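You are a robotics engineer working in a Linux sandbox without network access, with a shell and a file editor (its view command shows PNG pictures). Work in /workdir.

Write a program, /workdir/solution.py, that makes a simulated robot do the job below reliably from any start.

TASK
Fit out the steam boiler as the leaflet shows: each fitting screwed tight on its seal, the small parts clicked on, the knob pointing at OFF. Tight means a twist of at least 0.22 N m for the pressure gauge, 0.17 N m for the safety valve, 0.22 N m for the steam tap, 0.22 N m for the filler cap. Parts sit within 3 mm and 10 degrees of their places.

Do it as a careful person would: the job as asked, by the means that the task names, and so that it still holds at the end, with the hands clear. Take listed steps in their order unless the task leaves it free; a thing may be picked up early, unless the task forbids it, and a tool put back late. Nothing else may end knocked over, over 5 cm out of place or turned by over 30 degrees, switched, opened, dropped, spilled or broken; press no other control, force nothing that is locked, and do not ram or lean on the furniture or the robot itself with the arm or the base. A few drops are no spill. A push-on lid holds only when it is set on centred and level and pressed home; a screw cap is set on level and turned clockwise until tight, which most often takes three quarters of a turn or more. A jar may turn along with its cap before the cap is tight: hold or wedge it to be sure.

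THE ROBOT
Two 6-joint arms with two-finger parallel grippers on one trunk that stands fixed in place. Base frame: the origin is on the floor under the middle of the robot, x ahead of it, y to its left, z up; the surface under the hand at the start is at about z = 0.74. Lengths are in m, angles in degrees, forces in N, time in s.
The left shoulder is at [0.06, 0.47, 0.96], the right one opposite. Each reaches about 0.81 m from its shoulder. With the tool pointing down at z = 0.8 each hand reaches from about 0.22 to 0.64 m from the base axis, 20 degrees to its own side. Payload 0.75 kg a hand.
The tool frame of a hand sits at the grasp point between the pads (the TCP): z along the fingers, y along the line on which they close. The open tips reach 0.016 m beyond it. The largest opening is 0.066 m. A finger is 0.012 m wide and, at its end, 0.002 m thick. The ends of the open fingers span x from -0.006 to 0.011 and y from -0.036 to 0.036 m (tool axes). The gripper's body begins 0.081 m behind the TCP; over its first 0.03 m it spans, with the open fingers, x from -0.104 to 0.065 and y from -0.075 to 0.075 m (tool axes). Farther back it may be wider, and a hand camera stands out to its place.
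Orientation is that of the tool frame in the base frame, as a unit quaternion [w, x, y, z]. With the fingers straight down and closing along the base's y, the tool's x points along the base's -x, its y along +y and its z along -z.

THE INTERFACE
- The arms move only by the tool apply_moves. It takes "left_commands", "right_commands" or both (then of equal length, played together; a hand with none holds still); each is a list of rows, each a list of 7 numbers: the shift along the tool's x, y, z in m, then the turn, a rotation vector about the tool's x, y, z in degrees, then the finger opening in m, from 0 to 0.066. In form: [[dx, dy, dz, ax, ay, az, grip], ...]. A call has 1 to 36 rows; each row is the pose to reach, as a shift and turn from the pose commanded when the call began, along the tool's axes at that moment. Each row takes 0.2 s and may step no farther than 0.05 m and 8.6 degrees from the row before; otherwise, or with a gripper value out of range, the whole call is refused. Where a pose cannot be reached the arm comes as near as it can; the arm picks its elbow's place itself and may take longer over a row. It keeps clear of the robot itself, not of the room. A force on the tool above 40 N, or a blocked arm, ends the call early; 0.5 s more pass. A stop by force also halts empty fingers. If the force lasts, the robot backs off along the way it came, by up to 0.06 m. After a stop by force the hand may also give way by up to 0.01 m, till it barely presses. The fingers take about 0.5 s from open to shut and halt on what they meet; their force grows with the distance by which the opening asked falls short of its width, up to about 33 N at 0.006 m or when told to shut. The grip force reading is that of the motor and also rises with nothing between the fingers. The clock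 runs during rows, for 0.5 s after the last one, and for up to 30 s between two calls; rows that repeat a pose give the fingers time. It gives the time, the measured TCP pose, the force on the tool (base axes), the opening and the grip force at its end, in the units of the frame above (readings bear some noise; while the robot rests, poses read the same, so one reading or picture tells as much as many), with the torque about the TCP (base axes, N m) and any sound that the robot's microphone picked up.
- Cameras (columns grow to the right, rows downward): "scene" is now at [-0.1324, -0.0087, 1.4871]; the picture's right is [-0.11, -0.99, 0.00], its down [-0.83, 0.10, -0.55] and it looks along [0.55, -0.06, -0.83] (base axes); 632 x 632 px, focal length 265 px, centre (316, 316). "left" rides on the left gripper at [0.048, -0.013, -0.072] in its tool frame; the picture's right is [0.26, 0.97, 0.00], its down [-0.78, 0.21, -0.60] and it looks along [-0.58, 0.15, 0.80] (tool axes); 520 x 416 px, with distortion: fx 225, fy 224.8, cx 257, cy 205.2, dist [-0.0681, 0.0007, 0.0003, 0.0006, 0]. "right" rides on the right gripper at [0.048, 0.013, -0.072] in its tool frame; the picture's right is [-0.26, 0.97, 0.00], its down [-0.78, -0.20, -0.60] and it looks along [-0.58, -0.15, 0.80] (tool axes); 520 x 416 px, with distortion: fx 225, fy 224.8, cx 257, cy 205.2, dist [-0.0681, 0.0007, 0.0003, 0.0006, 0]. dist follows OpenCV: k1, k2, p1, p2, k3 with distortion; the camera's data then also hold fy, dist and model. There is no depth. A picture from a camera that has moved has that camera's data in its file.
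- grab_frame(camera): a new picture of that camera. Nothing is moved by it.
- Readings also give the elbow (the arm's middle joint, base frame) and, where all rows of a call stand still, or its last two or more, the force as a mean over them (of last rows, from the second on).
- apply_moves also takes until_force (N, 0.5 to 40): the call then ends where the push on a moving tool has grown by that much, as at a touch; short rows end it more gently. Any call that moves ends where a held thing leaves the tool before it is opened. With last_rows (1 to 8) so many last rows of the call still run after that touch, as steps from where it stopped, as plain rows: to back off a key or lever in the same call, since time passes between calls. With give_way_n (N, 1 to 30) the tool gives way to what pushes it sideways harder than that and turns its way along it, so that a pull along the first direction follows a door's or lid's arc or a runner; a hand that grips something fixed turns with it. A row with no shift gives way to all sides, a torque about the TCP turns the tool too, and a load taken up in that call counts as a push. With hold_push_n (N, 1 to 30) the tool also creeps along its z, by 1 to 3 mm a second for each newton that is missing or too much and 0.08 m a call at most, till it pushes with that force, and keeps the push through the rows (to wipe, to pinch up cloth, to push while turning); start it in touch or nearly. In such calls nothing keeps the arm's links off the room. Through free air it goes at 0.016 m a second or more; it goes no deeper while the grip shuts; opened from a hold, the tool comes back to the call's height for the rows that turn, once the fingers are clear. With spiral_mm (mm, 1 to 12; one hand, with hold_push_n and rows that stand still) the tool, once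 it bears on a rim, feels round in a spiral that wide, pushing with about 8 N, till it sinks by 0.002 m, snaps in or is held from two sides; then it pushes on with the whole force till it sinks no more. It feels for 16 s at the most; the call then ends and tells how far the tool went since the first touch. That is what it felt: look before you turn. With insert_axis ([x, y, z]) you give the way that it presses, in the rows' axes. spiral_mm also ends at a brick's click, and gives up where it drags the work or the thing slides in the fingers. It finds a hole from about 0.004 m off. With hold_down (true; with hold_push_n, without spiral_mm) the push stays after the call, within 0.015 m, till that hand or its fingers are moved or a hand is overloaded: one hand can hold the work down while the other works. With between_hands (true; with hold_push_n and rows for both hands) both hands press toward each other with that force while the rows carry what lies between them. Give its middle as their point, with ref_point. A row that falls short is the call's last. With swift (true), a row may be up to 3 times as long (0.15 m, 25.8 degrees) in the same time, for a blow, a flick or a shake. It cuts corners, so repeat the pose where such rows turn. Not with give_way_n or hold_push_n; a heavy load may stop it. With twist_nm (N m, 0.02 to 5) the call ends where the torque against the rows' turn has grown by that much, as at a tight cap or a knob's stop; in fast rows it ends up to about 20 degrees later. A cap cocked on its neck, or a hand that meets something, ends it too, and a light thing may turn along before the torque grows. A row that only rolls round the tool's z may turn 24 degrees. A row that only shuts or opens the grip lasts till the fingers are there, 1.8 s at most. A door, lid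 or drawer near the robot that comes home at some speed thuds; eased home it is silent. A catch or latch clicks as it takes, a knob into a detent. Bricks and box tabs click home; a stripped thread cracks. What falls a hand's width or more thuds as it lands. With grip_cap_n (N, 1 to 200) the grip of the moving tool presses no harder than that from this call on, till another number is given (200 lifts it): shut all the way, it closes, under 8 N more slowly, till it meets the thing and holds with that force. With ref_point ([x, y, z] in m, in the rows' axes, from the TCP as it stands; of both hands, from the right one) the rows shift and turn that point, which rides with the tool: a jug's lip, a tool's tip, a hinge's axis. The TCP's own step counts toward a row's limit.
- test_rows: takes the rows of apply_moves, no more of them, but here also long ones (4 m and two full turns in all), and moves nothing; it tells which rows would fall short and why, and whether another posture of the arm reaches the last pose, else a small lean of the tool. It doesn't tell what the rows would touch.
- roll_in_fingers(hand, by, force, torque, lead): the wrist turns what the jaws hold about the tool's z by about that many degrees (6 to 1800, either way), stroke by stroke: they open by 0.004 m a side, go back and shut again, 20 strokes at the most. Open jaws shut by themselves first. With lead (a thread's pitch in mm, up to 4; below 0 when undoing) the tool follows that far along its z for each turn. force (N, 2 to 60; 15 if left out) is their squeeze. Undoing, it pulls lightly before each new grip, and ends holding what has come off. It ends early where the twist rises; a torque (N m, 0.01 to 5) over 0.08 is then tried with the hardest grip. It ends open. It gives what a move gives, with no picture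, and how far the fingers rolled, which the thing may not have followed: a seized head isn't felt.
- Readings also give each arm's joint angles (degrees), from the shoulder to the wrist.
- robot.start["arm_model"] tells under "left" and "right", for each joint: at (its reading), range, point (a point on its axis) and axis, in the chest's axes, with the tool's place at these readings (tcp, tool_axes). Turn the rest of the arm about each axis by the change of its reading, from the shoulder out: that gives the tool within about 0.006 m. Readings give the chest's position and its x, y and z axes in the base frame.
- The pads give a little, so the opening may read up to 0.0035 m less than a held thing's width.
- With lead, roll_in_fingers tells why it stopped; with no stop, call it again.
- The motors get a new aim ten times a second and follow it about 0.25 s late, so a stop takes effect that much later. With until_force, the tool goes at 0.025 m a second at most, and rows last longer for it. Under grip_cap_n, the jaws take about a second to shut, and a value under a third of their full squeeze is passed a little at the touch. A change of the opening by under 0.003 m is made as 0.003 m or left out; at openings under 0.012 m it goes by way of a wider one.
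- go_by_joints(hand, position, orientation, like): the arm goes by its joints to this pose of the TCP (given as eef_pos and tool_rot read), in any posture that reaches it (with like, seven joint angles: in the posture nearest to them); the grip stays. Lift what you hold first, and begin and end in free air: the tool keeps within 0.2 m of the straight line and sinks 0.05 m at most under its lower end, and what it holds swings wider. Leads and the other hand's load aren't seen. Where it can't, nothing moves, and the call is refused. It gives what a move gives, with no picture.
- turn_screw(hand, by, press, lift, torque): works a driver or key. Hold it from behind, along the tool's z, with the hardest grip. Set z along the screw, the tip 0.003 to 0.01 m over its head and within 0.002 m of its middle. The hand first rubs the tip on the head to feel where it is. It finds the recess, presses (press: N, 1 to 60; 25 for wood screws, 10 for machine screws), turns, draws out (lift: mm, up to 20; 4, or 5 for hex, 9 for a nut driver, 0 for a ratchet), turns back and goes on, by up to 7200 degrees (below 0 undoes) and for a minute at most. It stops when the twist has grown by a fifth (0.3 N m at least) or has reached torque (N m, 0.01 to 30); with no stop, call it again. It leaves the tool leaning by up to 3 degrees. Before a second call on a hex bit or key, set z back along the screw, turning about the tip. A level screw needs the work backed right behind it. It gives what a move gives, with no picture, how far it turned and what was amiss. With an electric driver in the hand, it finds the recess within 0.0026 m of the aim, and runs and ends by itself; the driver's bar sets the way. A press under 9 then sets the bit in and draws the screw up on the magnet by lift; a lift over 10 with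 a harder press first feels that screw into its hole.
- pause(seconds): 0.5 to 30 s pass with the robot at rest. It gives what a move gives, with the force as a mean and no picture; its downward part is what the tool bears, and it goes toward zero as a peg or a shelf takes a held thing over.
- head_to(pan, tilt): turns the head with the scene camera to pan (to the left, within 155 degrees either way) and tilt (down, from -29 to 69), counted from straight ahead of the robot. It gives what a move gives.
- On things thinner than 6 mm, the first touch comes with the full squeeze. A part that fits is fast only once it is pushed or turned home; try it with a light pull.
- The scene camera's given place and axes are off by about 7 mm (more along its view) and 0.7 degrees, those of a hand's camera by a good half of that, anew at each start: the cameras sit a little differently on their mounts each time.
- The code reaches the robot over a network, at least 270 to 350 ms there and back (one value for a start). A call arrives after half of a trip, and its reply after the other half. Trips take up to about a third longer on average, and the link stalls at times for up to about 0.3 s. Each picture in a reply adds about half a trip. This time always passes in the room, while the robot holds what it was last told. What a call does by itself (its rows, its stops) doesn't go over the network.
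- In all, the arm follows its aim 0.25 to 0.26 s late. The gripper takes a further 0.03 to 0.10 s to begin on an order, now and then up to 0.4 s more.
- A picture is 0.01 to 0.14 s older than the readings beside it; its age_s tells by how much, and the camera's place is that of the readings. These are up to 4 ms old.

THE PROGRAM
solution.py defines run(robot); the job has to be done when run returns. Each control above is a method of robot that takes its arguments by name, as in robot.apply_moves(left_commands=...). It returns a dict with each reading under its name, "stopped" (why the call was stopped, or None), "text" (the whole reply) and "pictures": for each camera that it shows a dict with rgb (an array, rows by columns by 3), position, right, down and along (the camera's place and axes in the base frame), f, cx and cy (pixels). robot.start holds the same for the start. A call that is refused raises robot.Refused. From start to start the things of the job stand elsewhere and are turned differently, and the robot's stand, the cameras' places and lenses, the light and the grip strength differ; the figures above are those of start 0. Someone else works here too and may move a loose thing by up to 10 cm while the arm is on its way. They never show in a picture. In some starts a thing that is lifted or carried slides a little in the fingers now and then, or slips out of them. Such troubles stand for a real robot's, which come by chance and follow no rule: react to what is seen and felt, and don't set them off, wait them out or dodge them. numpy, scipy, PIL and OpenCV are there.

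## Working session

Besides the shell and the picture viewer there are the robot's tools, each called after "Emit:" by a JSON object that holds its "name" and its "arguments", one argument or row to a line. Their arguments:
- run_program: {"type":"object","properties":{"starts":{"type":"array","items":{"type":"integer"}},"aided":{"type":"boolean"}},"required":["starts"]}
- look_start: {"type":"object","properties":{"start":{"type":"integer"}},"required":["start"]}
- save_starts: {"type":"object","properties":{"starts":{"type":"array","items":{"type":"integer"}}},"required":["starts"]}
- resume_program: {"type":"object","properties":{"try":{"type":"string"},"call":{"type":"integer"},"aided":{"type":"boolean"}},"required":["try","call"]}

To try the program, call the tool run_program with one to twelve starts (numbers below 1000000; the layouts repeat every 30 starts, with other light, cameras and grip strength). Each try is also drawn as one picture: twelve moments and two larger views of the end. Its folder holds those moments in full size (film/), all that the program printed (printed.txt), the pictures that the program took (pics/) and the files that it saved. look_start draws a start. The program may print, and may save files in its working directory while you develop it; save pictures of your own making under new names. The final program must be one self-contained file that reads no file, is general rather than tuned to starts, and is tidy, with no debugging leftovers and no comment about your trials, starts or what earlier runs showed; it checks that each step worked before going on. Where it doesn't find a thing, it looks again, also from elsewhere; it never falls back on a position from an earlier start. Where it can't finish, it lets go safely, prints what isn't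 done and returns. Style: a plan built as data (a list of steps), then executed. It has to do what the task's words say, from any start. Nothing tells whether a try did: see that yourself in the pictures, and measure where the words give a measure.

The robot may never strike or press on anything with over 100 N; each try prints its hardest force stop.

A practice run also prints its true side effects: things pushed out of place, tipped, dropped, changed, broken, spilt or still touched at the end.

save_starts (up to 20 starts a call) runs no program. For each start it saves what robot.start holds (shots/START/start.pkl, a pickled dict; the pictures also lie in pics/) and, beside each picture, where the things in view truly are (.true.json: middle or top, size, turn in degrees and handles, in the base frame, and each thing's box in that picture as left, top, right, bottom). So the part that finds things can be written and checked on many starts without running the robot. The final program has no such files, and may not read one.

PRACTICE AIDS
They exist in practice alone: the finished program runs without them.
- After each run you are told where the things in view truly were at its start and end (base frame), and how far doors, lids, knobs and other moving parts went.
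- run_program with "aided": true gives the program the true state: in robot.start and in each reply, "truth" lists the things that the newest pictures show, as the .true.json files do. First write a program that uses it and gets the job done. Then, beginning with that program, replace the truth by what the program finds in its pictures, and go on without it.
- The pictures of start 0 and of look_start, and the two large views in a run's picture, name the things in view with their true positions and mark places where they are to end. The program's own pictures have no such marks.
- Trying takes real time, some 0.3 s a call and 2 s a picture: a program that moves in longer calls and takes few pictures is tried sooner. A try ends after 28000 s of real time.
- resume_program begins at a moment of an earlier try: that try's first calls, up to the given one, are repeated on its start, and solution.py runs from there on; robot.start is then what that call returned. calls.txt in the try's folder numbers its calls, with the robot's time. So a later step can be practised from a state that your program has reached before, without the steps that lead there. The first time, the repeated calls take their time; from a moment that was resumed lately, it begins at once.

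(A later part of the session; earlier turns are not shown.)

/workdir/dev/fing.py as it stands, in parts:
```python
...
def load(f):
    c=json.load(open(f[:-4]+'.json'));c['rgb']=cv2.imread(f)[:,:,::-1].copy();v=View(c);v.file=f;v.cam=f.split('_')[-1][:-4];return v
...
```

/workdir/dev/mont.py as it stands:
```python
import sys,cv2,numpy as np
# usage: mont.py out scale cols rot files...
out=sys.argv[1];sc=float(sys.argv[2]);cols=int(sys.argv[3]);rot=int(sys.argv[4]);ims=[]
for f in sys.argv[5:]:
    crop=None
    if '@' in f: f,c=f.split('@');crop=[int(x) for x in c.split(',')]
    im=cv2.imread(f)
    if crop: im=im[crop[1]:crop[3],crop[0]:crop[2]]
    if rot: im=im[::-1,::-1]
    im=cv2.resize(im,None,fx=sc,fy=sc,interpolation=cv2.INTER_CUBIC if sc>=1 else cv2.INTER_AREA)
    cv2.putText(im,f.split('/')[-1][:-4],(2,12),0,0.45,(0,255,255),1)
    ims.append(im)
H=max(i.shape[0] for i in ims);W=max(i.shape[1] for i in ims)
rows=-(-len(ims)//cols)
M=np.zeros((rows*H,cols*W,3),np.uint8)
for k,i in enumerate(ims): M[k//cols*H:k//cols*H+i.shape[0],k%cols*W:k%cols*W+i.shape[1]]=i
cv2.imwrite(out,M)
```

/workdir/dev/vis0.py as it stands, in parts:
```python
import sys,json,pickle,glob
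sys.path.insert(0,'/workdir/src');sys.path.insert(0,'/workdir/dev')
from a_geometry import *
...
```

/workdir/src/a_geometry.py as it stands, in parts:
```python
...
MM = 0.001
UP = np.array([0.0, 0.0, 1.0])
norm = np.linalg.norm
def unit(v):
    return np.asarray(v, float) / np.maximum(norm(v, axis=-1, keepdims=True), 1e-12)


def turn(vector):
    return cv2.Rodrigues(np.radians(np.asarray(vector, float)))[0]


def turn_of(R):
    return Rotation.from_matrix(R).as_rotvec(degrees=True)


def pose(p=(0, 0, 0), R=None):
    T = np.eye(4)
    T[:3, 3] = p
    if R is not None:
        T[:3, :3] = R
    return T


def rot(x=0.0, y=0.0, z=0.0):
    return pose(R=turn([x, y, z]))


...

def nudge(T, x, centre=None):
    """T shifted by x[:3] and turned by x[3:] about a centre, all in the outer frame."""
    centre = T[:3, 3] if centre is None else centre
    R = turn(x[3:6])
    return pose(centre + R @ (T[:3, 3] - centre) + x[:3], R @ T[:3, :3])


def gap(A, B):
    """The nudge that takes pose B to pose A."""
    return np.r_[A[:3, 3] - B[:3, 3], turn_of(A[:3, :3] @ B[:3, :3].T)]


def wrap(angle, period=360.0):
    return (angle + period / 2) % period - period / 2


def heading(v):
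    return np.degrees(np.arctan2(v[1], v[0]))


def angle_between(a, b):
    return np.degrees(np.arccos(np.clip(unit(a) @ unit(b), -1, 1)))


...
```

View /workdir/dev/m.png

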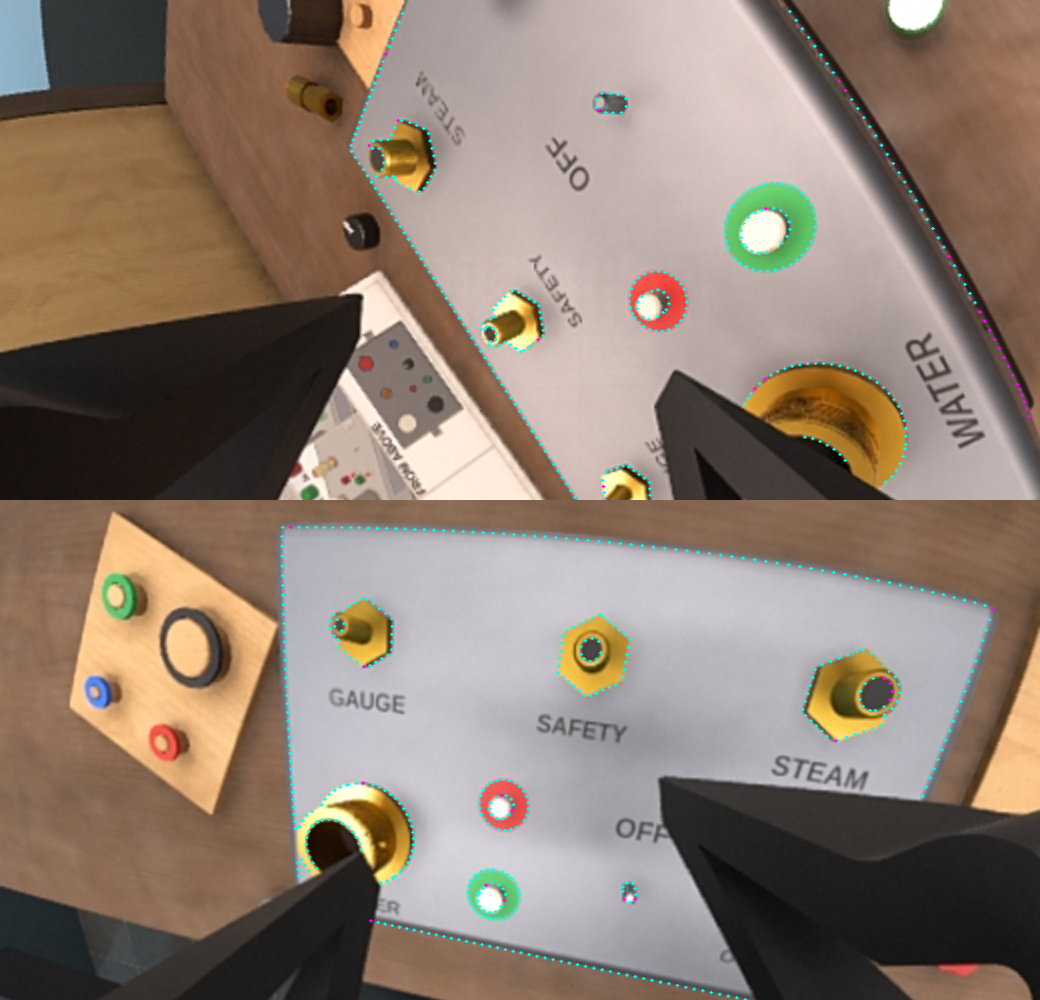

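```bash
cd /workdir/src && python3 - <<'E'
s=open('a_geometry.py').read()
a=s.index("def rot(x=0.0");b=s.index("def nudge(")
s=s[:a]+'''def identities(shape):
    return np.tile(np.eye(4), shape + (1, 1))


def rot(axis, angle):
    """The turn about the axis 'x', 'y' or 'z'; an array of angles gives an array of poses."""
    i, j = {'x': (1, 2), 'y': (2, 0), 'z': (0, 1)}[axis]
    T = identities(np.shape(angle))
    T[..., i, i] = T[..., j, j] = np.cos(np.radians(angle))
    T[..., j, i] = np.sin(np.radians(angle))
    T[..., i, j] = -T[..., j, i]
    return T


def shift(x=0.0, y=0.0, z=0.0):
    T = identities(np.broadcast(x, y, z).shape)
    T[..., 0, 3], T[..., 1, 3], T[..., 2, 3] = x, y, z
    return T


def inverse(T):
    return np.linalg.inv(T)


def apply(T, points):
    points = np.asarray(points, float)
    offset = T[..., :3, 3] if points.ndim == 1 else T[..., None, :3, 3]
    return points @ np.swapaxes(T[..., :3, :3], -1, -2) + offset if points.ndim > 1 \\
        else T[..., :3, :3] @ points + offset


'''+s[b:]
s=s.replace('''def wrap(angle''','''def between(A, B, step=0.006, swing=3.0):
    """Poses along the straight way from A to B, both included."""
    x = gap(B, A)
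    count = int(max(norm(x[:3]) / step, norm(x[3:]) / swing)) + 2
    return np.array([nudge(A, x * t) for t in np.linspace(0, 1, count)])


def wrap(angle''')
s=s.replace("return np.degrees(np.arctan2(v[1], v[0]))","return np.degrees(np.arctan2(v[..., 1], v[..., 0]))")
s=s.replace("np.clip(unit(a) @ unit(b), -1, 1)","np.clip((unit(a) * unit(b)).sum(-1), -1, 1)")
import shutil;shutil.copy('a_geometry.py','../dev/a_geometry.py')
open('a_geometry.py','w').write(s)
E
sed -i "s#sys.path.insert(0,'/workdir/src');##" ../dev/vis0.py
cat > b_arm.py <<'E'


# ---------------------------------------------------------------------------- the arms
# Joints: waist, shoulder, elbow, forearm roll, wrist pitch, wrist roll.

SIDES = ('left', 'right')
SIGN = {'left': 1, 'right': -1}
SHOULDER = {side: np.array([0.06, 0.47 * SIGN[side], 0.96]) for side in SIDES}
UPPER_ARM, CRANK, FOREARM, HAND = np.hypot(0.3, 0.06), np.degrees(np.arctan2(0.06, 0.3)), 0.3, 0.2
LOWEST = np.array([-110, -70, 34, -160, 15, -168.0])
HIGHEST = np.array([110, 64, 165, 160, 119, 168.0])
WIDE = 0.066
TIP = np.array([0.0043, 0.0, 0.016])


class Trouble(Exception):
    """A step went otherwise than planned."""


def forward(side, q):
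    """The tool pose at joint angles q."""
    q = np.moveaxis(np.asarray(q, float), -1, 0)
    return (shift(*SHOULDER[side]) @ rot('z', q[0]) @ rot('y', q[1]) @ shift(0.06, 0, 0.3) @ rot('y', q[2])
            @ shift(z=FOREARM) @ rot('z', q[3]) @ rot('y', q[4]) @ rot('z', q[5]) @ shift(z=HAND))


def solve(side, T):
    """The joint angles for tool pose T, with the elbow up and the wrist bent down."""
    wrist = T[..., :3, 3] - HAND * T[..., :3, 2] - SHOULDER[side]
    cosine = ((wrist ** 2).sum(-1) - UPPER_ARM ** 2 - FOREARM ** 2) / (2 * UPPER_ARM * FOREARM)
    bend = np.arccos(np.clip(cosine, -1, 1))
    pitch = np.arctan2(norm(wrist[..., :2], axis=-1), wrist[..., 2]) \
        - np.arctan2(FOREARM * np.sin(bend), UPPER_ARM + FOREARM * np.cos(bend))
    waist, shoulder, elbow = heading(wrist), np.degrees(pitch) - CRANK, np.degrees(bend) + CRANK
    M = rot('y', -shoulder - elbow) @ rot('z', -waist) @ T
    return np.stack([waist, shoulder, elbow, heading(M[..., :2, 2]), angle_between(M[..., :3, 2], UP),
                     heading(M[..., 2, :2] * [-1, 1])], -1)


def slack(q):
    """Degrees left to the nearest working limit of a joint; negative beyond one."""
    return np.minimum(q - LOWEST, HIGHEST - q).min(-1)


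def jacobian(side, q):
    T = forward(side, q)
    return np.stack([gap(forward(side, q + 0.01 * e), T) * 100 for e in np.eye(6)], 1)


def nominal_mount(side):
    s = SIGN[side]
    axes = np.array([[0.2572 * s, 0.9663, 0], [-0.7755, 0.2064 * s, -0.5966], [-0.5765, 0.1534 * s, 0.8026]])
    return pose([0.048, -0.013 * s, -0.072], Rotation.from_matrix(axes.T).as_matrix())


def servo_model(q):
    """How far each joint sags from its aim, and how far friction makes it trail."""
    return np.zeros(6), np.zeros(6)


class Arm:
    """One arm: what it was told, what it reads, and where it truly is."""

    def __init__(self, robot, side):
        self.robot, self.side = robot, side
        self.offset = np.zeros(6)
        self.mount = nominal_mount(side)
        self.aim = None
        self.grip = WIDE
        self.held = None
        self.take_reading(robot.start)

    def take_reading(self, reply):
        w, x, y, z = reply[self.side + '_tool_rot']
        read = pose(reply[self.side + '_eef_pos'], Rotation.from_quat([x, y, z, w]).as_matrix())
        self.read = solve(self.side, read)
        self.width = reply[self.side + '_gripper_width']
        self.squeeze = reply[self.side + '_grasp_force']
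        self.force = np.array(reply[self.side + '_contact_force'])
        self.reply = reply

    @property
    def q(self):
        return self.read + self.offset

    @property
    def tool(self):
        return forward(self.side, self.q)

    def jump(self, q):
        """Goes by the joints through free air, which also makes the commanded pose known."""
        aim = q - self.offset - servo_model(q)[0]
        T = forward(self.side, aim)
        x, y, z, w = Rotation.from_matrix(T[:3, :3]).as_quat()
        like = np.insert(aim * [-SIGN[self.side], 1, 1, -SIGN[self.side], 1, -SIGN[self.side]], 2, 0)
        self.take_reading(self.robot.go_by_joints(hand=self.side, position=T[:3, 3].tolist(),
                                                  orientation=[w, x, y, z], like=like.tolist()))
        self.aim = aim

    def command(self, aims, pace=1.0, wait=0, **options):
        """Plays a path of commanded joint angles; pace is the share of the top speed."""
        aims = np.vstack([self.aim, aims])
        T = forward(self.side, aims)
        swing = Rotation.from_matrix(np.swapaxes(T[:-1, :3, :3], 1, 2) @ T[1:, :3, :3]).magnitude()
        lengths = np.maximum.reduce([norm(np.diff(T[:, :3, 3], axis=0), axis=1) / 0.042, np.degrees(swing) / 7.6,
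                                     np.abs(np.diff(aims, axis=0)).max(1) / 10]) / pace
        clock = np.r_[0, np.cumsum(lengths + 1e-9)]
        ticks = np.linspace(0, clock[-1], int(clock[-1]) + 2)[1:]
        aims = np.stack([np.interp(ticks, clock, joint) for joint in aims.T], 1)
        aims = np.vstack([aims, np.tile(aims[-1], (wait, 1))])
        while len(aims):
            steps = inverse(forward(self.side, self.aim)) @ forward(self.side, aims[:36])
            turns = turn_of(steps[:, :3, :3])
            count = int(np.cumprod(norm(turns, axis=1) < 150).sum())
            rows = np.c_[steps[:, :3, 3], turns, np.full(len(steps), self.grip)][:count]
            reply = self.robot.apply_moves(**{self.side + '_commands': rows.tolist()}, **options)
            self.take_reading(reply)
            self.aim, aims = aims[count - 1], aims[count:]
            if reply['stopped']:
                self.aim = self.read.copy()
                return False
        return True
E
cat > c_space.py <<'E'


# ---------------------------------------------------------------------------- free space

TABLE = 0.74


class Bulk:
    """A box or an upright cylinder in its own frame, for keeping clear of."""

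    def __init__(self, T, half, round_=False):
        self.T, self.half, self.round = T, np.asarray(half, float), round_
        self.back, self.radius = inverse(T), norm(half)

    def moved(self, T):
        return Bulk(T @ self.T, self.half, self.round)

    def distance(self, points):
        d = np.abs(points @ self.back[:3, :3].T + self.back[:3, 3])
        if self.round:
            d = np.stack([np.hypot(d[..., 0], d[..., 1]), d[..., 2]], -1)
        d -= self.half[-d.shape[-1]:]
        return norm(np.maximum(d, 0), axis=-1) + np.minimum(d.max(-1), 0)

    def surface(self):
        """Points spread over the outside."""
        heights = np.linspace(-1, 1, int(self.half[2] / 0.006) + 2)
        angles = np.radians(np.arange(0, 360, 30))
        ring = np.c_[np.cos(angles), np.sin(angles)] if self.round else \
            np.array([(1, 1), (1, -1), (-1, 1), (-1, -1)])
        return apply(self.T, np.array([[x, y, z] for z in heights for x, y in ring]) * self.half)


def post(radius, low, high, at=(0, 0)):
    """A cylinder from sizes in mm."""
    return Bulk(shift(at[0] * MM, at[1] * MM, (low + high) / 2 * MM),
                np.array([radius, radius, (high - low) / 2]) * MM, True)


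def slab(x, y, z):
    """A box from its spans in mm."""
    spans = np.array([x, y, z]) * MM
    return Bulk(pose(spans.mean(1)), np.diff(spans)[:, 0] / 2)


def finger_section(z):
    """The spans of a finger at z along the tool: across it, and outward from the half opening (mm)."""
    return [np.interp(z, [-55, 16], ends) for ends in ((-26.4, -0.65), (23.35, 9.17), (7.13, 0), (32.9, 1.93))]


def gripper_balls():
    """Balls (x, y, z, radius in mm) that cover one finger, and those that cover the rest of the hand."""
    finger = []
    for z in (16, 11, 5, -2, -10, -19, -29, -40, -52, -66):
        low, high, inner, outer = finger_section(z)
        high = 29 if z < -45 else high
        finger += [(x, y, z, (16 - z) * 0.04) for x in np.linspace(low, high, 3)
                   for y in ((inner, outer) if z > -15 else (inner, (inner + outer) / 2, outer))]
    body = [(x, y, -97, 19) for x in (-16, 16) for y in np.linspace(-62, 62, 7)]
    body += [(55, y, -88, 18) for y in (-14, 14)] + [(38, 0, -97, 16)]
    body += [(x, y, z, 23) for x, z in ((-100, -124), (-78, -130), (-50, -130)) for y in (-8, 8)]
    body += [(0, 0, z, 48) for z in (-145, -180, -215)]
    return np.array(finger) * MM, np.array(body) * MM


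FINGER_BALLS, BODY_BALLS = gripper_balls()


def hand_balls(width):
    finger = FINGER_BALLS + [0, width / 2, 0, 0]
    return np.vstack([finger, finger * [1, -1, 1, 1], BODY_BALLS])


def clearance(tools, balls, bulks, enough=0.03):
    """For each tool pose, the least gap between the balls that ride on it and the table or a bulk."""
    tools = tools.reshape(-1, 4, 4)
    points = apply(tools, balls[:, :3])
    gaps = np.minimum((points[..., 2] - TABLE - balls[:, 3]).min(1), enough)
    coarse = apply(tools, np.array([(0, 0, -0.02), (0, 0, -0.13)]))
    reach = [np.max((norm(balls[:, :3] - (0, 0, z), axis=1) + balls[:, 3])[part], initial=0) + enough
             for z, part in ((-0.02, balls[:, 2] > -0.06), (-0.13, balls[:, 2] <= -0.06))]
    for bulk in bulks:
        near = (bulk.distance(coarse) < reach).any(1) & (gaps > -0.004)
        if near.any():
            gaps[near] = np.minimum(gaps[near], (bulk.distance(points[near]) - balls[:, 3]).min(1))
    return gaps


def joint_line(a, b):
    count = int(np.max(np.abs(b - a) * [1, 1, 0.8, 0.3, 0.35, 0.2]) / 1.5) + 2
    return np.linspace(a, b, count)


def route(side, start, goal, balls, bulks, margin=0.025):
    """A joint path that keeps a margin, less only where it leaves its start and nears its goal."""
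    ends = forward(side, np.array([start, goal]))
    end_gaps = clearance(ends, balls, bulks)

    def line_is_free(a, b):
        T = forward(side, joint_line(a, b))
        wanted = [gap_ - 0.002 + 0.2 * norm(T[:, :3, 3] - end[:3, 3], axis=1) for gap_, end in zip(end_gaps, ends)]
        return np.all(clearance(T, balls, bulks) >= np.minimum(margin, np.minimum(*wanted)))

    def lifted(q, height):
        T = forward(side, q)
        inward = unit((SHOULDER[side] - T[:3, 3]) * [1, 1, 0])
        options = solve(side, np.array([pose(UP * height + inward * d) @ T for d in np.arange(0, 0.16, 0.015)]))
        return next((option for option in options if slack(option) > -3), q)

    heights = (0, 0.04, 0.08, 0.13, 0.19, 0.26)
    leaving, nearing = ([q if h == 0 else lifted(q, h) for h in heights] for q in (start, goal))
    ways = [[start, leaving[i], nearing[j], goal] for i in range(6) for j in range(6)]
    ways.sort(key=lambda way: sum(len(joint_line(a, b)) for a, b in zip(way, way[1:])))
    rng = np.random.default_rng(0)
    for _ in range(40):
        via = (start + goal) / 2 + rng.normal(size=6) * [20, 12, 15, 20, 15, 20] + [0, -25, 10, 0, 0, 0]
        ways.append([start, leaving[rng.integers(4)], np.clip(via, LOWEST, HIGHEST), nearing[rng.integers(4)], goal])
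    checked = {}
    for way in ways:
        for a, b in zip(way, way[1:]):
            key = a.tobytes() + b.tobytes()
            if key not in checked:
                checked[key] = line_is_free(a, b)
            if not checked[key]:
                break
        else:
            return np.vstack([start] + [joint_line(a, b)[1:] for a, b in zip(way, way[1:])])
    return None
E
cat > ../dev/rec.py <<'E'


import pickle, time, traceback
np.set_printoptions(precision=2, suppress=True, linewidth=200)
LOG=[]
class Rec:
    def __init__(s,r): s._r=r;s.start=r.start;s.Refused=r.Refused;s.last=r.start;s.truth={};LOG.append(('start',{},s._strip(r.start)))
    def _strip(s,o):
        d={k:v for k,v in o.items() if k!='pictures'}
        t=o.get('truth') or []
        if isinstance(t,dict): t=t.get('things',[])
        for a in t: s.truth[a['name']]=a
        if 'time' in o: s.time=o['time']
        d['pictures']={c:{k:v for k,v in p.items() if k!='rgb'} for c,p in o.get('pictures',{}).items()};return d
    def __getattr__(s,n):
        def f(**k):
            o=getattr(s._r,n)(**k);LOG.append((n,k,s._strip(o)));s.last=o
            if o.get('stopped') or 'out of reach' in o['text']: print('!!',n,o.get('time'),o.get('stopped'),extra(o))
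            return o
        return f
def extra(o): return [l for l in o['text'].split('\n') if not l.startswith(('left_','right_','chest','head pan','time','left joints allow','right joints allow'))]
def note(tag,**k): LOG.append(('note:'+tag,k,{}))
_command=Arm.command
def command(s,aims,*a,**k):
    b=(s.aim.copy(),s.read.copy());r=_command(s,aims,*a,**k);note('servo',h=s.side,aim0=b[0],read0=b[1],aims=np.array(aims),aim=s.aim.copy(),read=s.read.copy(),ok=r,held=s.held is not None,free=getattr(s,'free',True));return r
Arm.command=command
def run(robot):
    try: main(Rec(robot))
    except Exception: print(traceback.format_exc()[-1500:])
    finally: pickle.dump(LOG,open('log.pkl','wb'))
E
cat > ../dev/e4.py <<'E'
def truth_bulks(tr,B):
    out=[slab((-92,102),(-150,150),(-100,0)).moved(B),post(27,0,31,(-36,100)).moved(B),post(12,0,20,(-36,-105)).moved(B),slab((-65,0),(-40,45),(0,13)).moved(B)]
    out+=[post(12,0,23,(56,y)).moved(B) for y in(-100,0,100)]
    out.append(slab((0,50),(-290,290),(0,330)).moved(shift(B[0,3]+0.235,B[1,3],0.74)@rot('y',30)))
    for n,t in tr.items():
        c=np.array(t['centre'])*1000;s=np.array(t['size'])*1000;z=t['foot_top_z'][1]*1000
        if 'board' in n: out.append(slab((-s[0]/2,s[0]/2),(-s[1]/2,s[1]/2),(740,z if 'seal' in n else 760)).moved(shift(c[0]*MM,c[1]*MM)@rot('z',t['yaw'])))
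        else: out.append(post(s.max()/2+2 if t['tilt']>30 else s[0]/2,740,z,c[:2]))
    return out
def down(side,p,tilt,az,roll):
    return pose(p)@rot('z',heading(np.array(p)-SHOULDER[side])+az)@rot('y',180-tilt)@rot('z',roll)
def main(robot):
    A={s:Arm(robot,s) for s in SIDES};zero=abs(robot.start['left_eef_pos'][0]-0.2602)<2e-4 and abs(robot.start['right_eef_pos'][1]+0.0991)<2e-4
    park={s:solve(s,down(s,[0.30,0.42*SIGN[s],1.06],0,0,0)) for s in SIDES}
    for s in SIDES: A[s].jump(park[s])
    robot.grab_frame(camera='scene')
    rng=np.random.default_rng(int(robot.start['left_eef_pos'][0]*1e4))
    def goto(a,q,bulks,margin=0.03):
        path=route(a.side,a.q,q,hand_balls(WIDE),bulks,margin) if bulks else joint_line(a.q,q)
        if path is None: print('no route');return False
        sag=lambda q:np.array([0,0.5+max(0,60-q[2])*0.04,-0.3,0,0.3,0])
        a.command([p-a.offset-sag(p) for p in path[1:]],pace=0.9)
        for i in range(2): a.command([a.aim+q-a.q],wait=1)
        return True
    # survey and boiler views
    for s in SIDES:
        a=A[s];g=SIGN[s]
        for p,t,az,roll in (([.36,.10*g,1.03],15,0,0),([.44,.05*g,1.02],20,25*g,80*g),([.50,.12*g,1.02],20,0,-100*g),([.42,.02*g,1.02],25,0,160*g),([.50,.33*g,1.0],0,0,150*g),([.40,.36*g,1.0],-15,0,0),([.62,.30*g,1.0],15,0,-150*g)):
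            q=solve(s,down(s,p,t,az,roll))
            if slack(q)<-3: print('skip',p,q);continue
            goto(a,q,None);robot.grab_frame(camera=s)
        goto(a,park[s],None)
    if not zero: return
    A['left'].offset=np.array([-1.05,0.2,-0.1,2.55,0.85,1.48]);A['right'].offset=np.array([0.53,-0.25,0.49,-1.09,0.17,4.49])
    B=shift(0.435,0.005,0.839);tr=robot.truth;print(len(tr));bulks=truth_bulks(tr,B)
    for s in SIDES:
        a=A[s]
        for n,t in sorted(tr.items(),key=lambda a:a[1]['centre'][0]):
            c=np.array(t['centre'])
            if (c[1]>-0.02)!=(s=='left') or 'board' in n: continue
            N=1500;tilt=rng.uniform(0,62,N);az=rng.uniform(-180,180,N);roll=rng.choice([0,180],N)+rng.uniform(-40,40,N)
            T=pose(c)@rot('z',az)@rot('y',180-tilt)@rot('z',roll)@shift(-rng.uniform(0.0,0.025,N),0,-rng.uniform(0.03,0.075,N))
            q=solve(s,T);k=(slack(q)>0)&(q[:,2]>45);T=T[k];q=q[k];k=clearance(T,hand_balls(WIDE),bulks)>0.018;T=T[k];q=q[k]
            if not len(T): print('none',n);continue
            eye=(T@a.mount)[:,:3,3]-c;d=norm(eye,axis=1);u=unit(eye);pick=[np.argmax(u[:,2]-4*d)]
            for i in range(2 if 'seal' in n or 'stand' in n else 4): pick.append(np.argmax(np.min([norm(u-u[j],axis=1) for j in pick],0)-8*d))
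            while pick:
                j=min(pick,key=lambda j:np.abs(q[j]-a.q).max());pick.remove(j)
                if goto(a,q[j],bulks): robot.grab_frame(camera=s);note('part',name=n)
        goto(a,park[s],bulks)
E
cd /workdir && cat > mk.sh <<'E'
#!/bin/bash
# usage: mk.sh experiment.py  -> builds solution.py from src + recorder + experiment
cd /workdir && cat src/[a-y]_*.py dev/rec.py dev/$1 > solution.py && python3 -c "import ast;ast.parse(open('solution.py').read())"
E
chmod +x mk.sh && ./mk.sh e4.py && cat > dev/fake.py <<'E'
# dry run with an ideal robot
import sys,pickle,json,numpy as np,time
sys.path.insert(0,'/workdir');import solution as S
class R:
    class Refused(Exception): pass
    def __init__(s,n):
        s.start=pickle.load(open(f'/workdir/shots/{n}/start.pkl','rb'));s.o=dict(s.start);s.t=0;s.n=0;s.p=0
        s.start['truth']=sum((json.load(open(f'/workdir/shots/{n}/pics/000_{c}.true.json'))['things'] for c in('scene','left','right')),[])
    def set(s,h,T):
        x,y,z,w=S.Rotation.from_matrix(T[:3,:3]).as_quat();s.o[h+'_eef_pos']=T[:3,3];s.o[h+'_tool_rot']=[w,x,y,z];s.o.update(stopped=None,time=s.t);s.n+=1;return dict(s.o)
    def get(s,h): w,x,y,z=s.o[h+'_tool_rot'];return S.pose(s.o[h+'_eef_pos'],S.Rotation.from_quat([x,y,z,w]).as_matrix())
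    def go_by_joints(s,hand,position,orientation,like): w,x,y,z=orientation;return s.set(hand,S.pose(position,S.Rotation.from_quat([x,y,z,w]).as_matrix()))
    def apply_moves(s,**k):
        for h in S.SIDES:
            if h+'_commands' in k:
                r=np.array(k[h+'_commands']);d=np.diff(np.vstack([np.zeros(7),r]),axis=0);assert np.linalg.norm(d[:,:3],axis=1).max()<0.05;s.t+=len(r)*.2+.9
                if np.linalg.norm(d[:,3:6],axis=1).max()>8.6: print('rotvec step',np.linalg.norm(d[:,3:6],axis=1).max())
                o=s.set(h,s.get(h)@S.pose(r[-1,:3],S.turn(r[-1,3:6])))
        return o
    def grab_frame(s,camera): s.p+=1;return {'text':'','pictures':{}}
r=R(int(sys.argv[1]));t=time.time();S.main(S.Rec(r));print('sim',r.t,'calls',r.n,'pics',r.p,'cpu',time.time()-t)
E
cd /tmp && python3 /workdir/dev/fake.py 0
```

```text
15
no route
no route
no route
rotvec step 8.611689007844936
sim 588.5999999999999 calls 248 pics 72 cpu 1.8070118427276611
```

```bash
cd /workdir && python3 - <<'E'
s=open('src/b_arm.py').read()
s=s.replace("count = int(np.cumprod(norm(turns, axis=1) < 150).sum())","count = 1 + int(np.cumprod(norm(np.diff(turns, axis=0), axis=1) < 8.5).sum())")
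open('src/b_arm.py','w').write(s)
E
./mk.sh e4.py; cd /tmp && python3 /workdir/dev/fake.py 0
```

```text
15
no route
no route
no route
sim 580.4999999999999 calls 239 pics 72 cpu 1.8093957901000977
```

Emit:
{"name": "run_program", "arguments": {
  "starts": [0,1,2,3],
  "aided": true
}}

```text
start 0: the program ran to its end; ended at 307 s after 151 calls; force stops 0; side effects: none; picture: runs/009_start0/film.png
truly, at the start (base frame, m): blue seal middle [0.454, 0.379, 0.764], turned -118.0 degrees; red seal middle [0.421, 0.317, 0.764], turned -118.0 degrees; green seal middle [0.52, 0.344, 0.764], turned -118.0 degrees; black seal middle [0.487, 0.282, 0.764], turned -118.0 degrees; strainer middle [0.291, 0.23, 0.759], turned 105.0 degrees; pressure gauge middle [0.568, -0.437, 0.762], turned 49.0 degrees; safety valve middle [0.642, -0.297, 0.753], turned 118.0 degrees; steam tap middle [0.306, -0.402, 0.751], turned 27.0 degrees; filler cap middle [0.57, -0.311, 0.773], turned 96.0 degrees; red handwheel middle [0.374, -0.261, 0.748], turned -95.0 degrees; green lamp lens middle [0.317, -0.006, 0.748], turned -40.0 degrees; heat knob middle [0.69, -0.181, 0.75], turned -176.0 degrees; blue outlet stopper middle [0.388, -0.465, 0.75], turned -123.0 degrees; stopper stand middle [0.305, -0.205, 0.75], turned -90.0 degrees; seal board middle [0.473, 0.329, 0.754], turned -118.0 degrees
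truly, at the end (base frame, m): blue seal middle [0.454, 0.379, 0.764], turned -118.0 degrees; red seal middle [0.421, 0.317, 0.764], turned -118.0 degrees; green seal middle [0.52, 0.344, 0.764], turned -118.0 degrees; black seal middle [0.487, 0.282, 0.764], turned -118.0 degrees; strainer middle [0.291, 0.23, 0.759], turned 105.0 degrees; pressure gauge middle [0.568, -0.437, 0.762], turned 49.0 degrees; safety valve middle [0.642, -0.297, 0.753], turned 118.0 degrees; steam tap middle [0.306, -0.402, 0.751], turned 27.0 degrees; filler cap middle [0.57, -0.311, 0.773], turned 96.0 degrees; red handwheel middle [0.374, -0.261, 0.748], turned -95.0 degrees; green lamp lens middle [0.317, -0.006, 0.748], turned -40.0 degrees; heat knob middle [0.69, -0.181, 0.75], turned -176.0 degrees; blue outlet stopper middle [0.388, -0.465, 0.75], turned -123.0 degrees; stopper stand middle [0.305, -0.205, 0.75], turned -90.0 degrees; seal board middle [0.473, 0.329, 0.754], turned -118.0 degrees; fitting board middle [0.5, -0.305, 0.75], turned -90.0 degrees
and 1.0 degrees)"]
!! apply_moves 280.9 None ["right hand out of reach, approached as far as the arm can: row 2 (row 2: the arm would meet the robot's body; short by 0.013 m and 0.0 degrees)"]
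!! apply_moves 282.0 None ["right hand out of reach, approached as far as the arm can: row 1 (row 1: the arm would meet the robot's body; short by 0.021 m and 1.0 degrees)"]
!! apply_moves 291.0 None ["right hand out of reach, approached as far as the arm can: row 3 (row 3: the arm would meet the robot's body; short by 0.009 m and 1.0 degrees)"]
!! apply_moves 292.2 None ["right hand out of reach, approached as far as the arm can: row 2 (row 2: the arm would meet the robot's body; short by 0.004 m and 0.0 degrees)"]
!! apply_moves 300.5 None ['right hand out of reach, approached as far as the arm can: row 34 (row 34: joint 5 at its end (1 is at the shoulder); short by 0.009 m and 7.0 degrees)']
!! apply_moves 301.9 None ['right hand out of reach, approached as far as the arm can: row 2 (row 2: joint 5 at its end (1 is at the shoulder); short by 0.01 m and 7.0 degrees)']
!! apply_moves 305.6 None ["right hand out of reach, approached as far as the arm can: row 2 (row 2: the arm would meet the robot's body; short by 0.017 m and 2.0 degrees)"]
Traceback (most recent call last):
  File "solution.py", line 431, in run
    try: main(Rec(robot))
         ~~~~^^^^^^^^^^^^
  File "solution.py", line 482, in main
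    if goto(a,q[j],bulks): robot.grab_frame(camera=s);note('part',name=n)
       ~~~~^^^^^^^^^^^^^^
  File "solution.py", line 455, in goto
    a.command([p-a.offset-sag(p) for p in path[1:]],pace=0.9)
    ~~~~~~~~~^^^^^^^^^^^^^^^^^^^^^^^^^^^^^^^^^^^^^^^^^^^^^^^^
  File "solution.py", line 428, in command
    b=(s.aim.copy(),s.read.copy());r=_command(s,aims,*a,**k);note('servo',h=s.side,aim0=b[0],read0=b[1],aims=np.array(aims),aim=s.aim.copy(),read=s.read.copy(),ok=r,held=s.held is not None,free=getattr(s,'free',True));return r
                                     ~~~~~~~~^^^^^^^^^^^^^^^
  File "solution.py", line 269, in command
    reply = self.robot.apply_moves(**{self.side + '_commands': rows.tolist()}, **options)
  File "solution.py", line 420, in f
    o=getattr(s._r,n)(**k);LOG.append((n,k,s._strip(o)));s.last=o
Refused: row 1 steps farther than a row can; nothing moved

start 1: the program ran to its end; ended at 133 s after 67 calls; force stops 0; side effects: none; picture: runs/009_start1/film.png
truly, at the start (base frame, m): blue seal middle [0.507, 0.446, 0.764], turned -89.0 degrees; red seal middle [0.509, 0.376, 0.764], turned -89.0 degrees; green seal middle [0.582, 0.448, 0.764], turned -89.0 degrees; black seal middle [0.584, 0.378, 0.764], turned -89.0 degrees; strainer middle [0.413, 0.493, 0.759], turned 38.0 degrees; pressure gauge middle [0.33, -0.059, 0.762], turned 100.0 degrees; safety valve middle [0.553, -0.322, 0.762], turned -156.0 degrees; filler cap middle [0.459, -0.173, 0.763], turned 165.0 degrees; red handwheel middle [0.369, 0.024, 0.748], turned -173.0 degrees; red lamp lens middle [0.399, 0.274, 0.748], turned -76.0 degrees; green lamp lens middle [0.341, 0.134, 0.748], turned -123.0 degrees; heat knob middle [0.592, -0.402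, 0.75], turned -164.0 degrees; blue outlet stopper middle [0.361, -0.346, 0.75], turned -136.0 degrees; stopper stand middle [0.355, -0.155, 0.75], turned -90.0 degrees
truly, at the end (base frame, m): blue seal middle [0.507, 0.446, 0.764], turned -89.0 degrees; red seal middle [0.509, 0.376, 0.764], turned -89.0 degrees; green seal middle [0.582, 0.448, 0.764], turned -89.0 degrees; black seal middle [0.584, 0.378, 0.764], turned -89.0 degrees; strainer middle [0.413, 0.493, 0.759], turned 38.0 degrees; pressure gauge middle [0.33, -0.059, 0.762], turned 100.0 degrees; safety valve middle [0.553, -0.322, 0.762], turned -156.0 degrees; steam tap middle [0.631, -0.042, 0.751], turned 135.0 degrees; filler cap middle [0.459, -0.173, 0.763], turned 165.0 degrees; red handwheel middle [0.369, 0.024, 0.748], turned -173.0 degrees; red lamp lens middle [0.399, 0.274, 0.748], turned -76.0 degrees; green lamp lens middle [0.341, 0.134, 0.748], turned -123.0 degrees; heat knob middle [0.592, -0.402, 0.75], turned -164.0 degrees; blue outlet stopper middle [0.361, -0.346, 0.75], turned -136.0 degrees; seal board middle [0.548, 0.412, 0.754], turned -89.0 degrees; stopper stand middle [0.355, -0.155, 0.75], turned -90.0 degrees

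start 2: the program ran to its end; ended at 132 s after 67 calls; force stops 0; side effects: none; picture: runs/009_start2/film.png
truly, at the start (base frame, m): blue seal middle [0.54, 0.315, 0.764], turned -68.0 degrees; red seal middle [0.566, 0.25, 0.764], turned -68.0 degrees; green seal middle [0.61, 0.343, 0.764], turned -68.0 degrees; black seal middle [0.636, 0.278, 0.764], turned -68.0 degrees; strainer middle [0.333, 0.272, 0.759], turned -127.0 degrees; pressure gauge middle [0.337, -0.143, 0.762], turned 113.0 degrees; safety valve middle [0.58, -0.449, 0.763], turned -31.0 degrees; steam tap middle [0.666, -0.078, 0.751], turned -86.0 degrees; filler cap middle [0.606, -0.383, 0.773], turned -116.0 degrees; red handwheel middle [0.528, -0.553, 0.748], turned -112.0 degrees; red lamp lens middle [0.327, 0.062, 0.748], turned -59.0 degrees; green lamp lens middle [0.562, 0.145, 0.748], turned 55.0 degrees; heat knob middle [0.336, -0.434, 0.75], turned 135.0 degrees; blue outlet stopper middle [0.421, -0.275, 0.75], turned 83.0 degrees; stopper stand middle [0.355, -0.255, 0.75], turned -90.0 degrees; fitting board middle [0.577, -0.393, 0.75], turned -90.0 degrees
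truly, at the end (base frame, m): blue seal middle [0.54, 0.315, 0.764], turned -68.0 degrees; red seal middle [0.566, 0.25, 0.764], turned -68.0 degrees; green seal middle [0.61, 0.343, 0.764], turned -68.0 degrees; black seal middle [0.636, 0.278, 0.764], turned -68.0 degrees; strainer middle [0.333, 0.272, 0.759], turned -127.0 degrees; pressure gauge middle [0.337, -0.143, 0.762], turned 113.0 degrees; safety valve middle [0.58, -0.449, 0.763], turned -31.0 degrees; steam tap middle [0.666, -0.078, 0.751], turned -86.0 degrees; filler cap middle [0.606, -0.383, 0.773], turned -116.0 degrees; red handwheel middle [0.528, -0.553, 0.748], turned -112.0 degrees; red lamp lens middle [0.327, 0.062, 0.748], turned -59.0 degrees; green lamp lens middle [0.562, 0.145, 0.748], turned 55.0 degrees; heat knob middle [0.336, -0.434, 0.75], turned 135.0 degrees; blue outlet stopper middle [0.421, -0.275, 0.75], turned 83.0 degrees; stopper stand middle [0.355, -0.255, 0.75], turned -90.0 degrees; fitting board middle [0.577, -0.393, 0.75], turned -90.0 degrees

start 3: the program ran to its end; ended at 132 s after 67 calls; force stops 0; side effects: none; picture: runs/009_start3/film.png
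truly, at the start (base frame, m): blue seal middle [0.525, 0.285, 0.764], turned -96.0 degrees; red seal middle [0.518, 0.215, 0.764], turned -96.0 degrees; green seal middle [0.6, 0.277, 0.764], turned -96.0 degrees; black seal middle [0.593, 0.207, 0.764], turned -96.0 degrees; strainer middle [0.365, 0.199, 0.759], turned -171.0 degrees; pressure gauge middle [0.68, -0.437, 0.762], turned -82.0 degrees; safety valve middle [0.655, -0.26, 0.753], turned 134.0 degrees; steam tap middle [0.36, -0.508, 0.751], turned -130.0 degrees; filler cap middle [0.564, -0.52, 0.763], turned -152.0 degrees; red handwheel middle [0.466, -0.489, 0.748], turned -86.0 degrees; red lamp lens middle [0.48, 0.364, 0.748], turned 23.0 degrees; green lamp lens middle [0.403, 0.263, 0.748], turned -41.0 degrees; heat knob middle [0.363, -0.137, 0.75], turned -179.0 degrees; blue outlet stopper middle [0.347, 0.147, 0.75], turned 113.0 degrees; stopper stand middle [0.355, -0.255, 0.75], turned -90.0 degrees; fitting board middle [0.537, -0.354, 0.75], turned -99.0 degrees
truly, at the end (base frame, m): blue seal middle [0.525, 0.285, 0.764], turned -96.0 degrees; red seal middle [0.518, 0.215, 0.764], turned -96.0 degrees; green seal middle [0.6, 0.277, 0.764], turned -96.0 degrees; black seal middle [0.593, 0.207, 0.764], turned -96.0 degrees; strainer middle [0.365, 0.199, 0.759], turned -171.0 degrees; pressure gauge middle [0.68, -0.437, 0.762], turned -82.0 degrees; safety valve middle [0.655, -0.26, 0.753], turned 134.0 degrees; steam tap middle [0.36, -0.508, 0.751], turned -130.0 degrees; filler cap middle [0.564, -0.52, 0.763], turned -152.0 degrees; red handwheel middle [0.466, -0.489, 0.748], turned -86.0 degrees; red lamp lens middle [0.48, 0.364, 0.748], turned 23.0 degrees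; green lamp lens middle [0.403, 0.263, 0.748], turned -41.0 degrees; heat knob middle [0.363, -0.137, 0.75], turned -179.0 degrees; blue outlet stopper middle [0.347, 0.147, 0.75], turned 113.0 degrees; stopper stand middle [0.355, -0.255, 0.75], turned -90.0 degrees; fitting board middle [0.537, -0.354, 0.75], turned -99.0 degrees
```

```bash
ls /workdir/runs; ls -la --time-style=full-iso /workdir/runs/*/log.pkl
```

```text
002_start1
004_start0
005_start0
006_start0
007_start0
008_start0
009_start0
009_start1
009_start2
009_start3
-rw-r--r-- 1 agent agent 829732 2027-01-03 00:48:00.105392910 +0000 /workdir/runs/008_start0/log.pkl
-rw-r--r-- 1 agent agent 771514 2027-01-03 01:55:27.093540824 +0000 /workdir/runs/009_start0/log.pkl
-rw-r--r-- 1 agent agent 336591 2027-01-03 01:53:33.481536672 +0000 /workdir/runs/009_start1/log.pkl
-rw-r--r-- 1 agent agent 339437 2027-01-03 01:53:32.053335294 +0000 /workdir/runs/009_start2/log.pkl
-rw-r--r-- 1 agent agent 339399 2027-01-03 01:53:31.833691877 +0000 /workdir/runs/009_start3/log.pkl
```

```bash
cd /workdir; cut -c1-230 runs/009_start0/printed.txt | head -20; cat > dev/lib.py <<'E'
import sys,glob,pickle,json
exec(''.join(open(f).read() for f in sorted(glob.glob('/workdir/src/[a-y]_*.py'))))
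np.set_printoptions(precision=2,suppress=True,linewidth=200)
def getlog(run): return pickle.load(open(f'/workdir/runs/{run}/log.pkl','rb'))
E
cd dev && python3 - <<'E'
from lib import *
L=getlog('009_start0')
for i,(n,a,o) in enumerate(L):
    if n=='apply_moves' and 'out of reach' in o['text']:
        s=next(x[1] for x in L[i:] if x[0]=='note:servo');print(o['time'],len(a['right_commands']),'aim0',s['aim0'],'aim',s['aim'],'read',s['read'],forward('right',s['aim'])[:3,3])
print([(a['name'][:9]) for n,a,o in L if n=='note:part'])
E
```

```text
18
no route
no route
no route
no route
no route
no route
no route
no route
no route
none red lamp lens
none leaflet
!! apply_moves 258.8 None ["right hand out of reach, approached as far as the arm can: row 18 (row 18: the arm would meet the robot's body; short by 0.019 m and 0.0 degrees)"]
!! apply_moves 259.8 None ["right hand out of reach, approached as far as the arm can: row 1 (row 1: the arm would meet the robot's body; short by 0.018 m and 1.0 degrees)"]
!! apply_moves 260.9 None ["right hand out of reach, approached as far as the arm can: row 1 (row 1: the arm would meet the robot's body; short by 0.017 m and 1.0 degrees)"]
!! apply_moves 280.9 None ["right hand out of reach, approached as far as the arm can: row 2 (row 2: the arm would meet the robot's body; short by 0.013 m and 0.0 degrees)"]
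!! apply_moves 282.0 None ["right hand out of reach, approached as far as the arm can: row 1 (row 1: the arm would meet the robot's body; short by 0.021 m and 1.0 degrees)"]
!! apply_moves 291.0 None ["right hand out of reach, approached as far as the arm can: row 3 (row 3: the arm would meet the robot's body; short by 0.009 m and 1.0 degrees)"]
!! apply_moves 292.2 None ["right hand out of reach, approached as far as the arm can: row 2 (row 2: the arm would meet the robot's body; short by 0.004 m and 0.0 degrees)"]
!! apply_moves 300.5 None ['right hand out of reach, approached as far as the arm can: row 34 (row 34: joint 5 at its end (1 is at the shoulder); short by 0.009 m and 7.0 degrees)']
258.8 18 aim0 [ 37.57  15.93 130.87  31.23  22.92  91.31] aim [ 79.22  40.17 109.88 -55.01  74.39 143.22] read [ 79.23  37.18 111.48 -54.22  75.67 141.34] [ 0.27 -0.18  0.79]
259.8 2 aim0 [ 79.22  40.17 109.88 -55.01  74.39 143.22] aim [ 79.21  43.65 107.98 -55.8   73.4  145.11] read [ 79.26  37.49 111.28 -54.36  75.66 141.39] [ 0.28 -0.18  0.77]
260.9 2 aim0 [ 79.21  43.65 107.98 -55.8   73.4  145.11] aim [ 79.18  46.83 106.28 -56.45  72.43 146.94] read [ 79.26  37.51 111.28 -54.36  75.65 141.4 ] [ 0.28 -0.18  0.75]
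280.9 3 aim0 [  18.21   -3.85  152.57   -3.84   21.4  -161.81] aim [  19.5    10.    156.48   -5.36    3.22 -158.87] read [  17.85   -9.86  153.5    -2.56   27.29 -163.65] [ 0.27 -0.4   0.76]
282.0 2 aim0 [  19.5    10.    156.48   -5.36    3.22 -158.87] aim [  19.85   16.5   155.25   -6.64   -2.37 -157.03] read [  17.86   -9.83  153.53   -2.57   27.22 -163.63] [ 0.27 -0.39  0.74]
291.0 5 aim0 [ -39.61   27.29  152.85   83.28   58.63 -154.13] aim [ -38.17   56.15  152.64  100.21   53.03 -184.73] read [ -40.75   14.98  158.73   74.78   54.76 -144.08] [ 0.24 -0.41  0.7 ]
292.2 3 aim0 [ -38.17   56.15  152.64  100.21   53.03 -184.73] aim [ -37.03   68.96  146.45  108.71   57.19 -194.78] read [ -40.06   29.41  158.67   89.07   53.09 -163.58] [ 0.24 -0.41  0.65]
300.5 36 aim0 [ -37.03   68.96  146.45  108.71   57.19 -194.78] aim [ 24.92  40.59  97.82 -12.59  91.88 128.27] read [  7.16  10.57  90.77   1.8  125.46  66.57] [ 0.34 -0.39  0.8 ]
301.9 12 aim0 [ -37.03   68.96  146.45  108.71   57.19 -194.78] aim [ 24.92  40.59  97.82 -12.59  91.88 128.27] read [  7.16  10.57  90.77   1.8  125.46  66.57] [ 0.34 -0.39  0.8 ]
305.6 8 aim0 [ 42.67  71.11 104.56 -26.98  58.6  189.97] aim [ 21.74 124.86  67.47 -49.7   69.79 184.27] read [ 53.31  -2.88 138.31   9.51  69.39 135.92] [ 0.13 -0.6   0.4 ]
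['strainer', 'red seal', 'red seal', 'red seal', 'blue seal', 'blue seal', 'blue seal', 'black sea', 'black sea', 'black sea', 'green sea', 'green sea', 'green sea', 'stopper s', 'stopper s', 'stopper s', 'steam tap', 'steam tap', 'steam tap']
```

```bash
cd /workdir/dev && python3 - <<'E'
from lib import *
for q in ([79.23,37.18,111.48,-54.22,75.67,141.34],[17.85,-9.86,153.5,-2.56,27.29,-163.65],[-40.75,14.98,158.73,74.78,54.76,-144.08],[-40.06,29.41,158.67,89.07,53.09,-163.58]):
    T=forward('right',q);P=apply(T,BODY_BALLS[:,:3]);print('tcp',T[:3,3],'wrist',T[:3,3]-.2*T[:3,2],'z',T[:3,2],'x',T[:3,0],'body min',P.min(0),'max',P.max(0))
E
python3 mont.py m.png 0.75 4 0 $(ls ../runs/009_start0/pics/*_left.png | tail -13 | head -8) $(ls ../runs/009_start0/pics/*_right.png | tail -6)
```

```text
tcp [ 0.27 -0.19  0.81] wrist [ 0.13 -0.09  0.91] z [ 0.71 -0.5  -0.51] x [-0.5   0.15 -0.85] body min [ 0.12 -0.2   0.8 ] max [ 0.24 -0.08  0.95]
tcp [ 0.27 -0.41  0.83] wrist [ 0.24 -0.41  1.02] z [ 0.16  0.03 -0.99] x [0.99 0.06 0.16] body min [ 0.15 -0.47  0.92] max [ 0.31 -0.35  1.04]
tcp [ 0.27 -0.44  0.82] wrist [ 0.19 -0.58  0.94] z [ 0.4   0.69 -0.6 ] x [-0.67 -0.22 -0.71] body min [ 0.18 -0.59  0.83] max [ 0.29 -0.46  0.96]
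tcp [ 0.27 -0.44  0.78] wrist [ 0.18 -0.57  0.89] z [ 0.44  0.67 -0.59] x [-0.66 -0.2  -0.72] body min [ 0.17 -0.58  0.78] max [ 0.29 -0.45  0.92]
```

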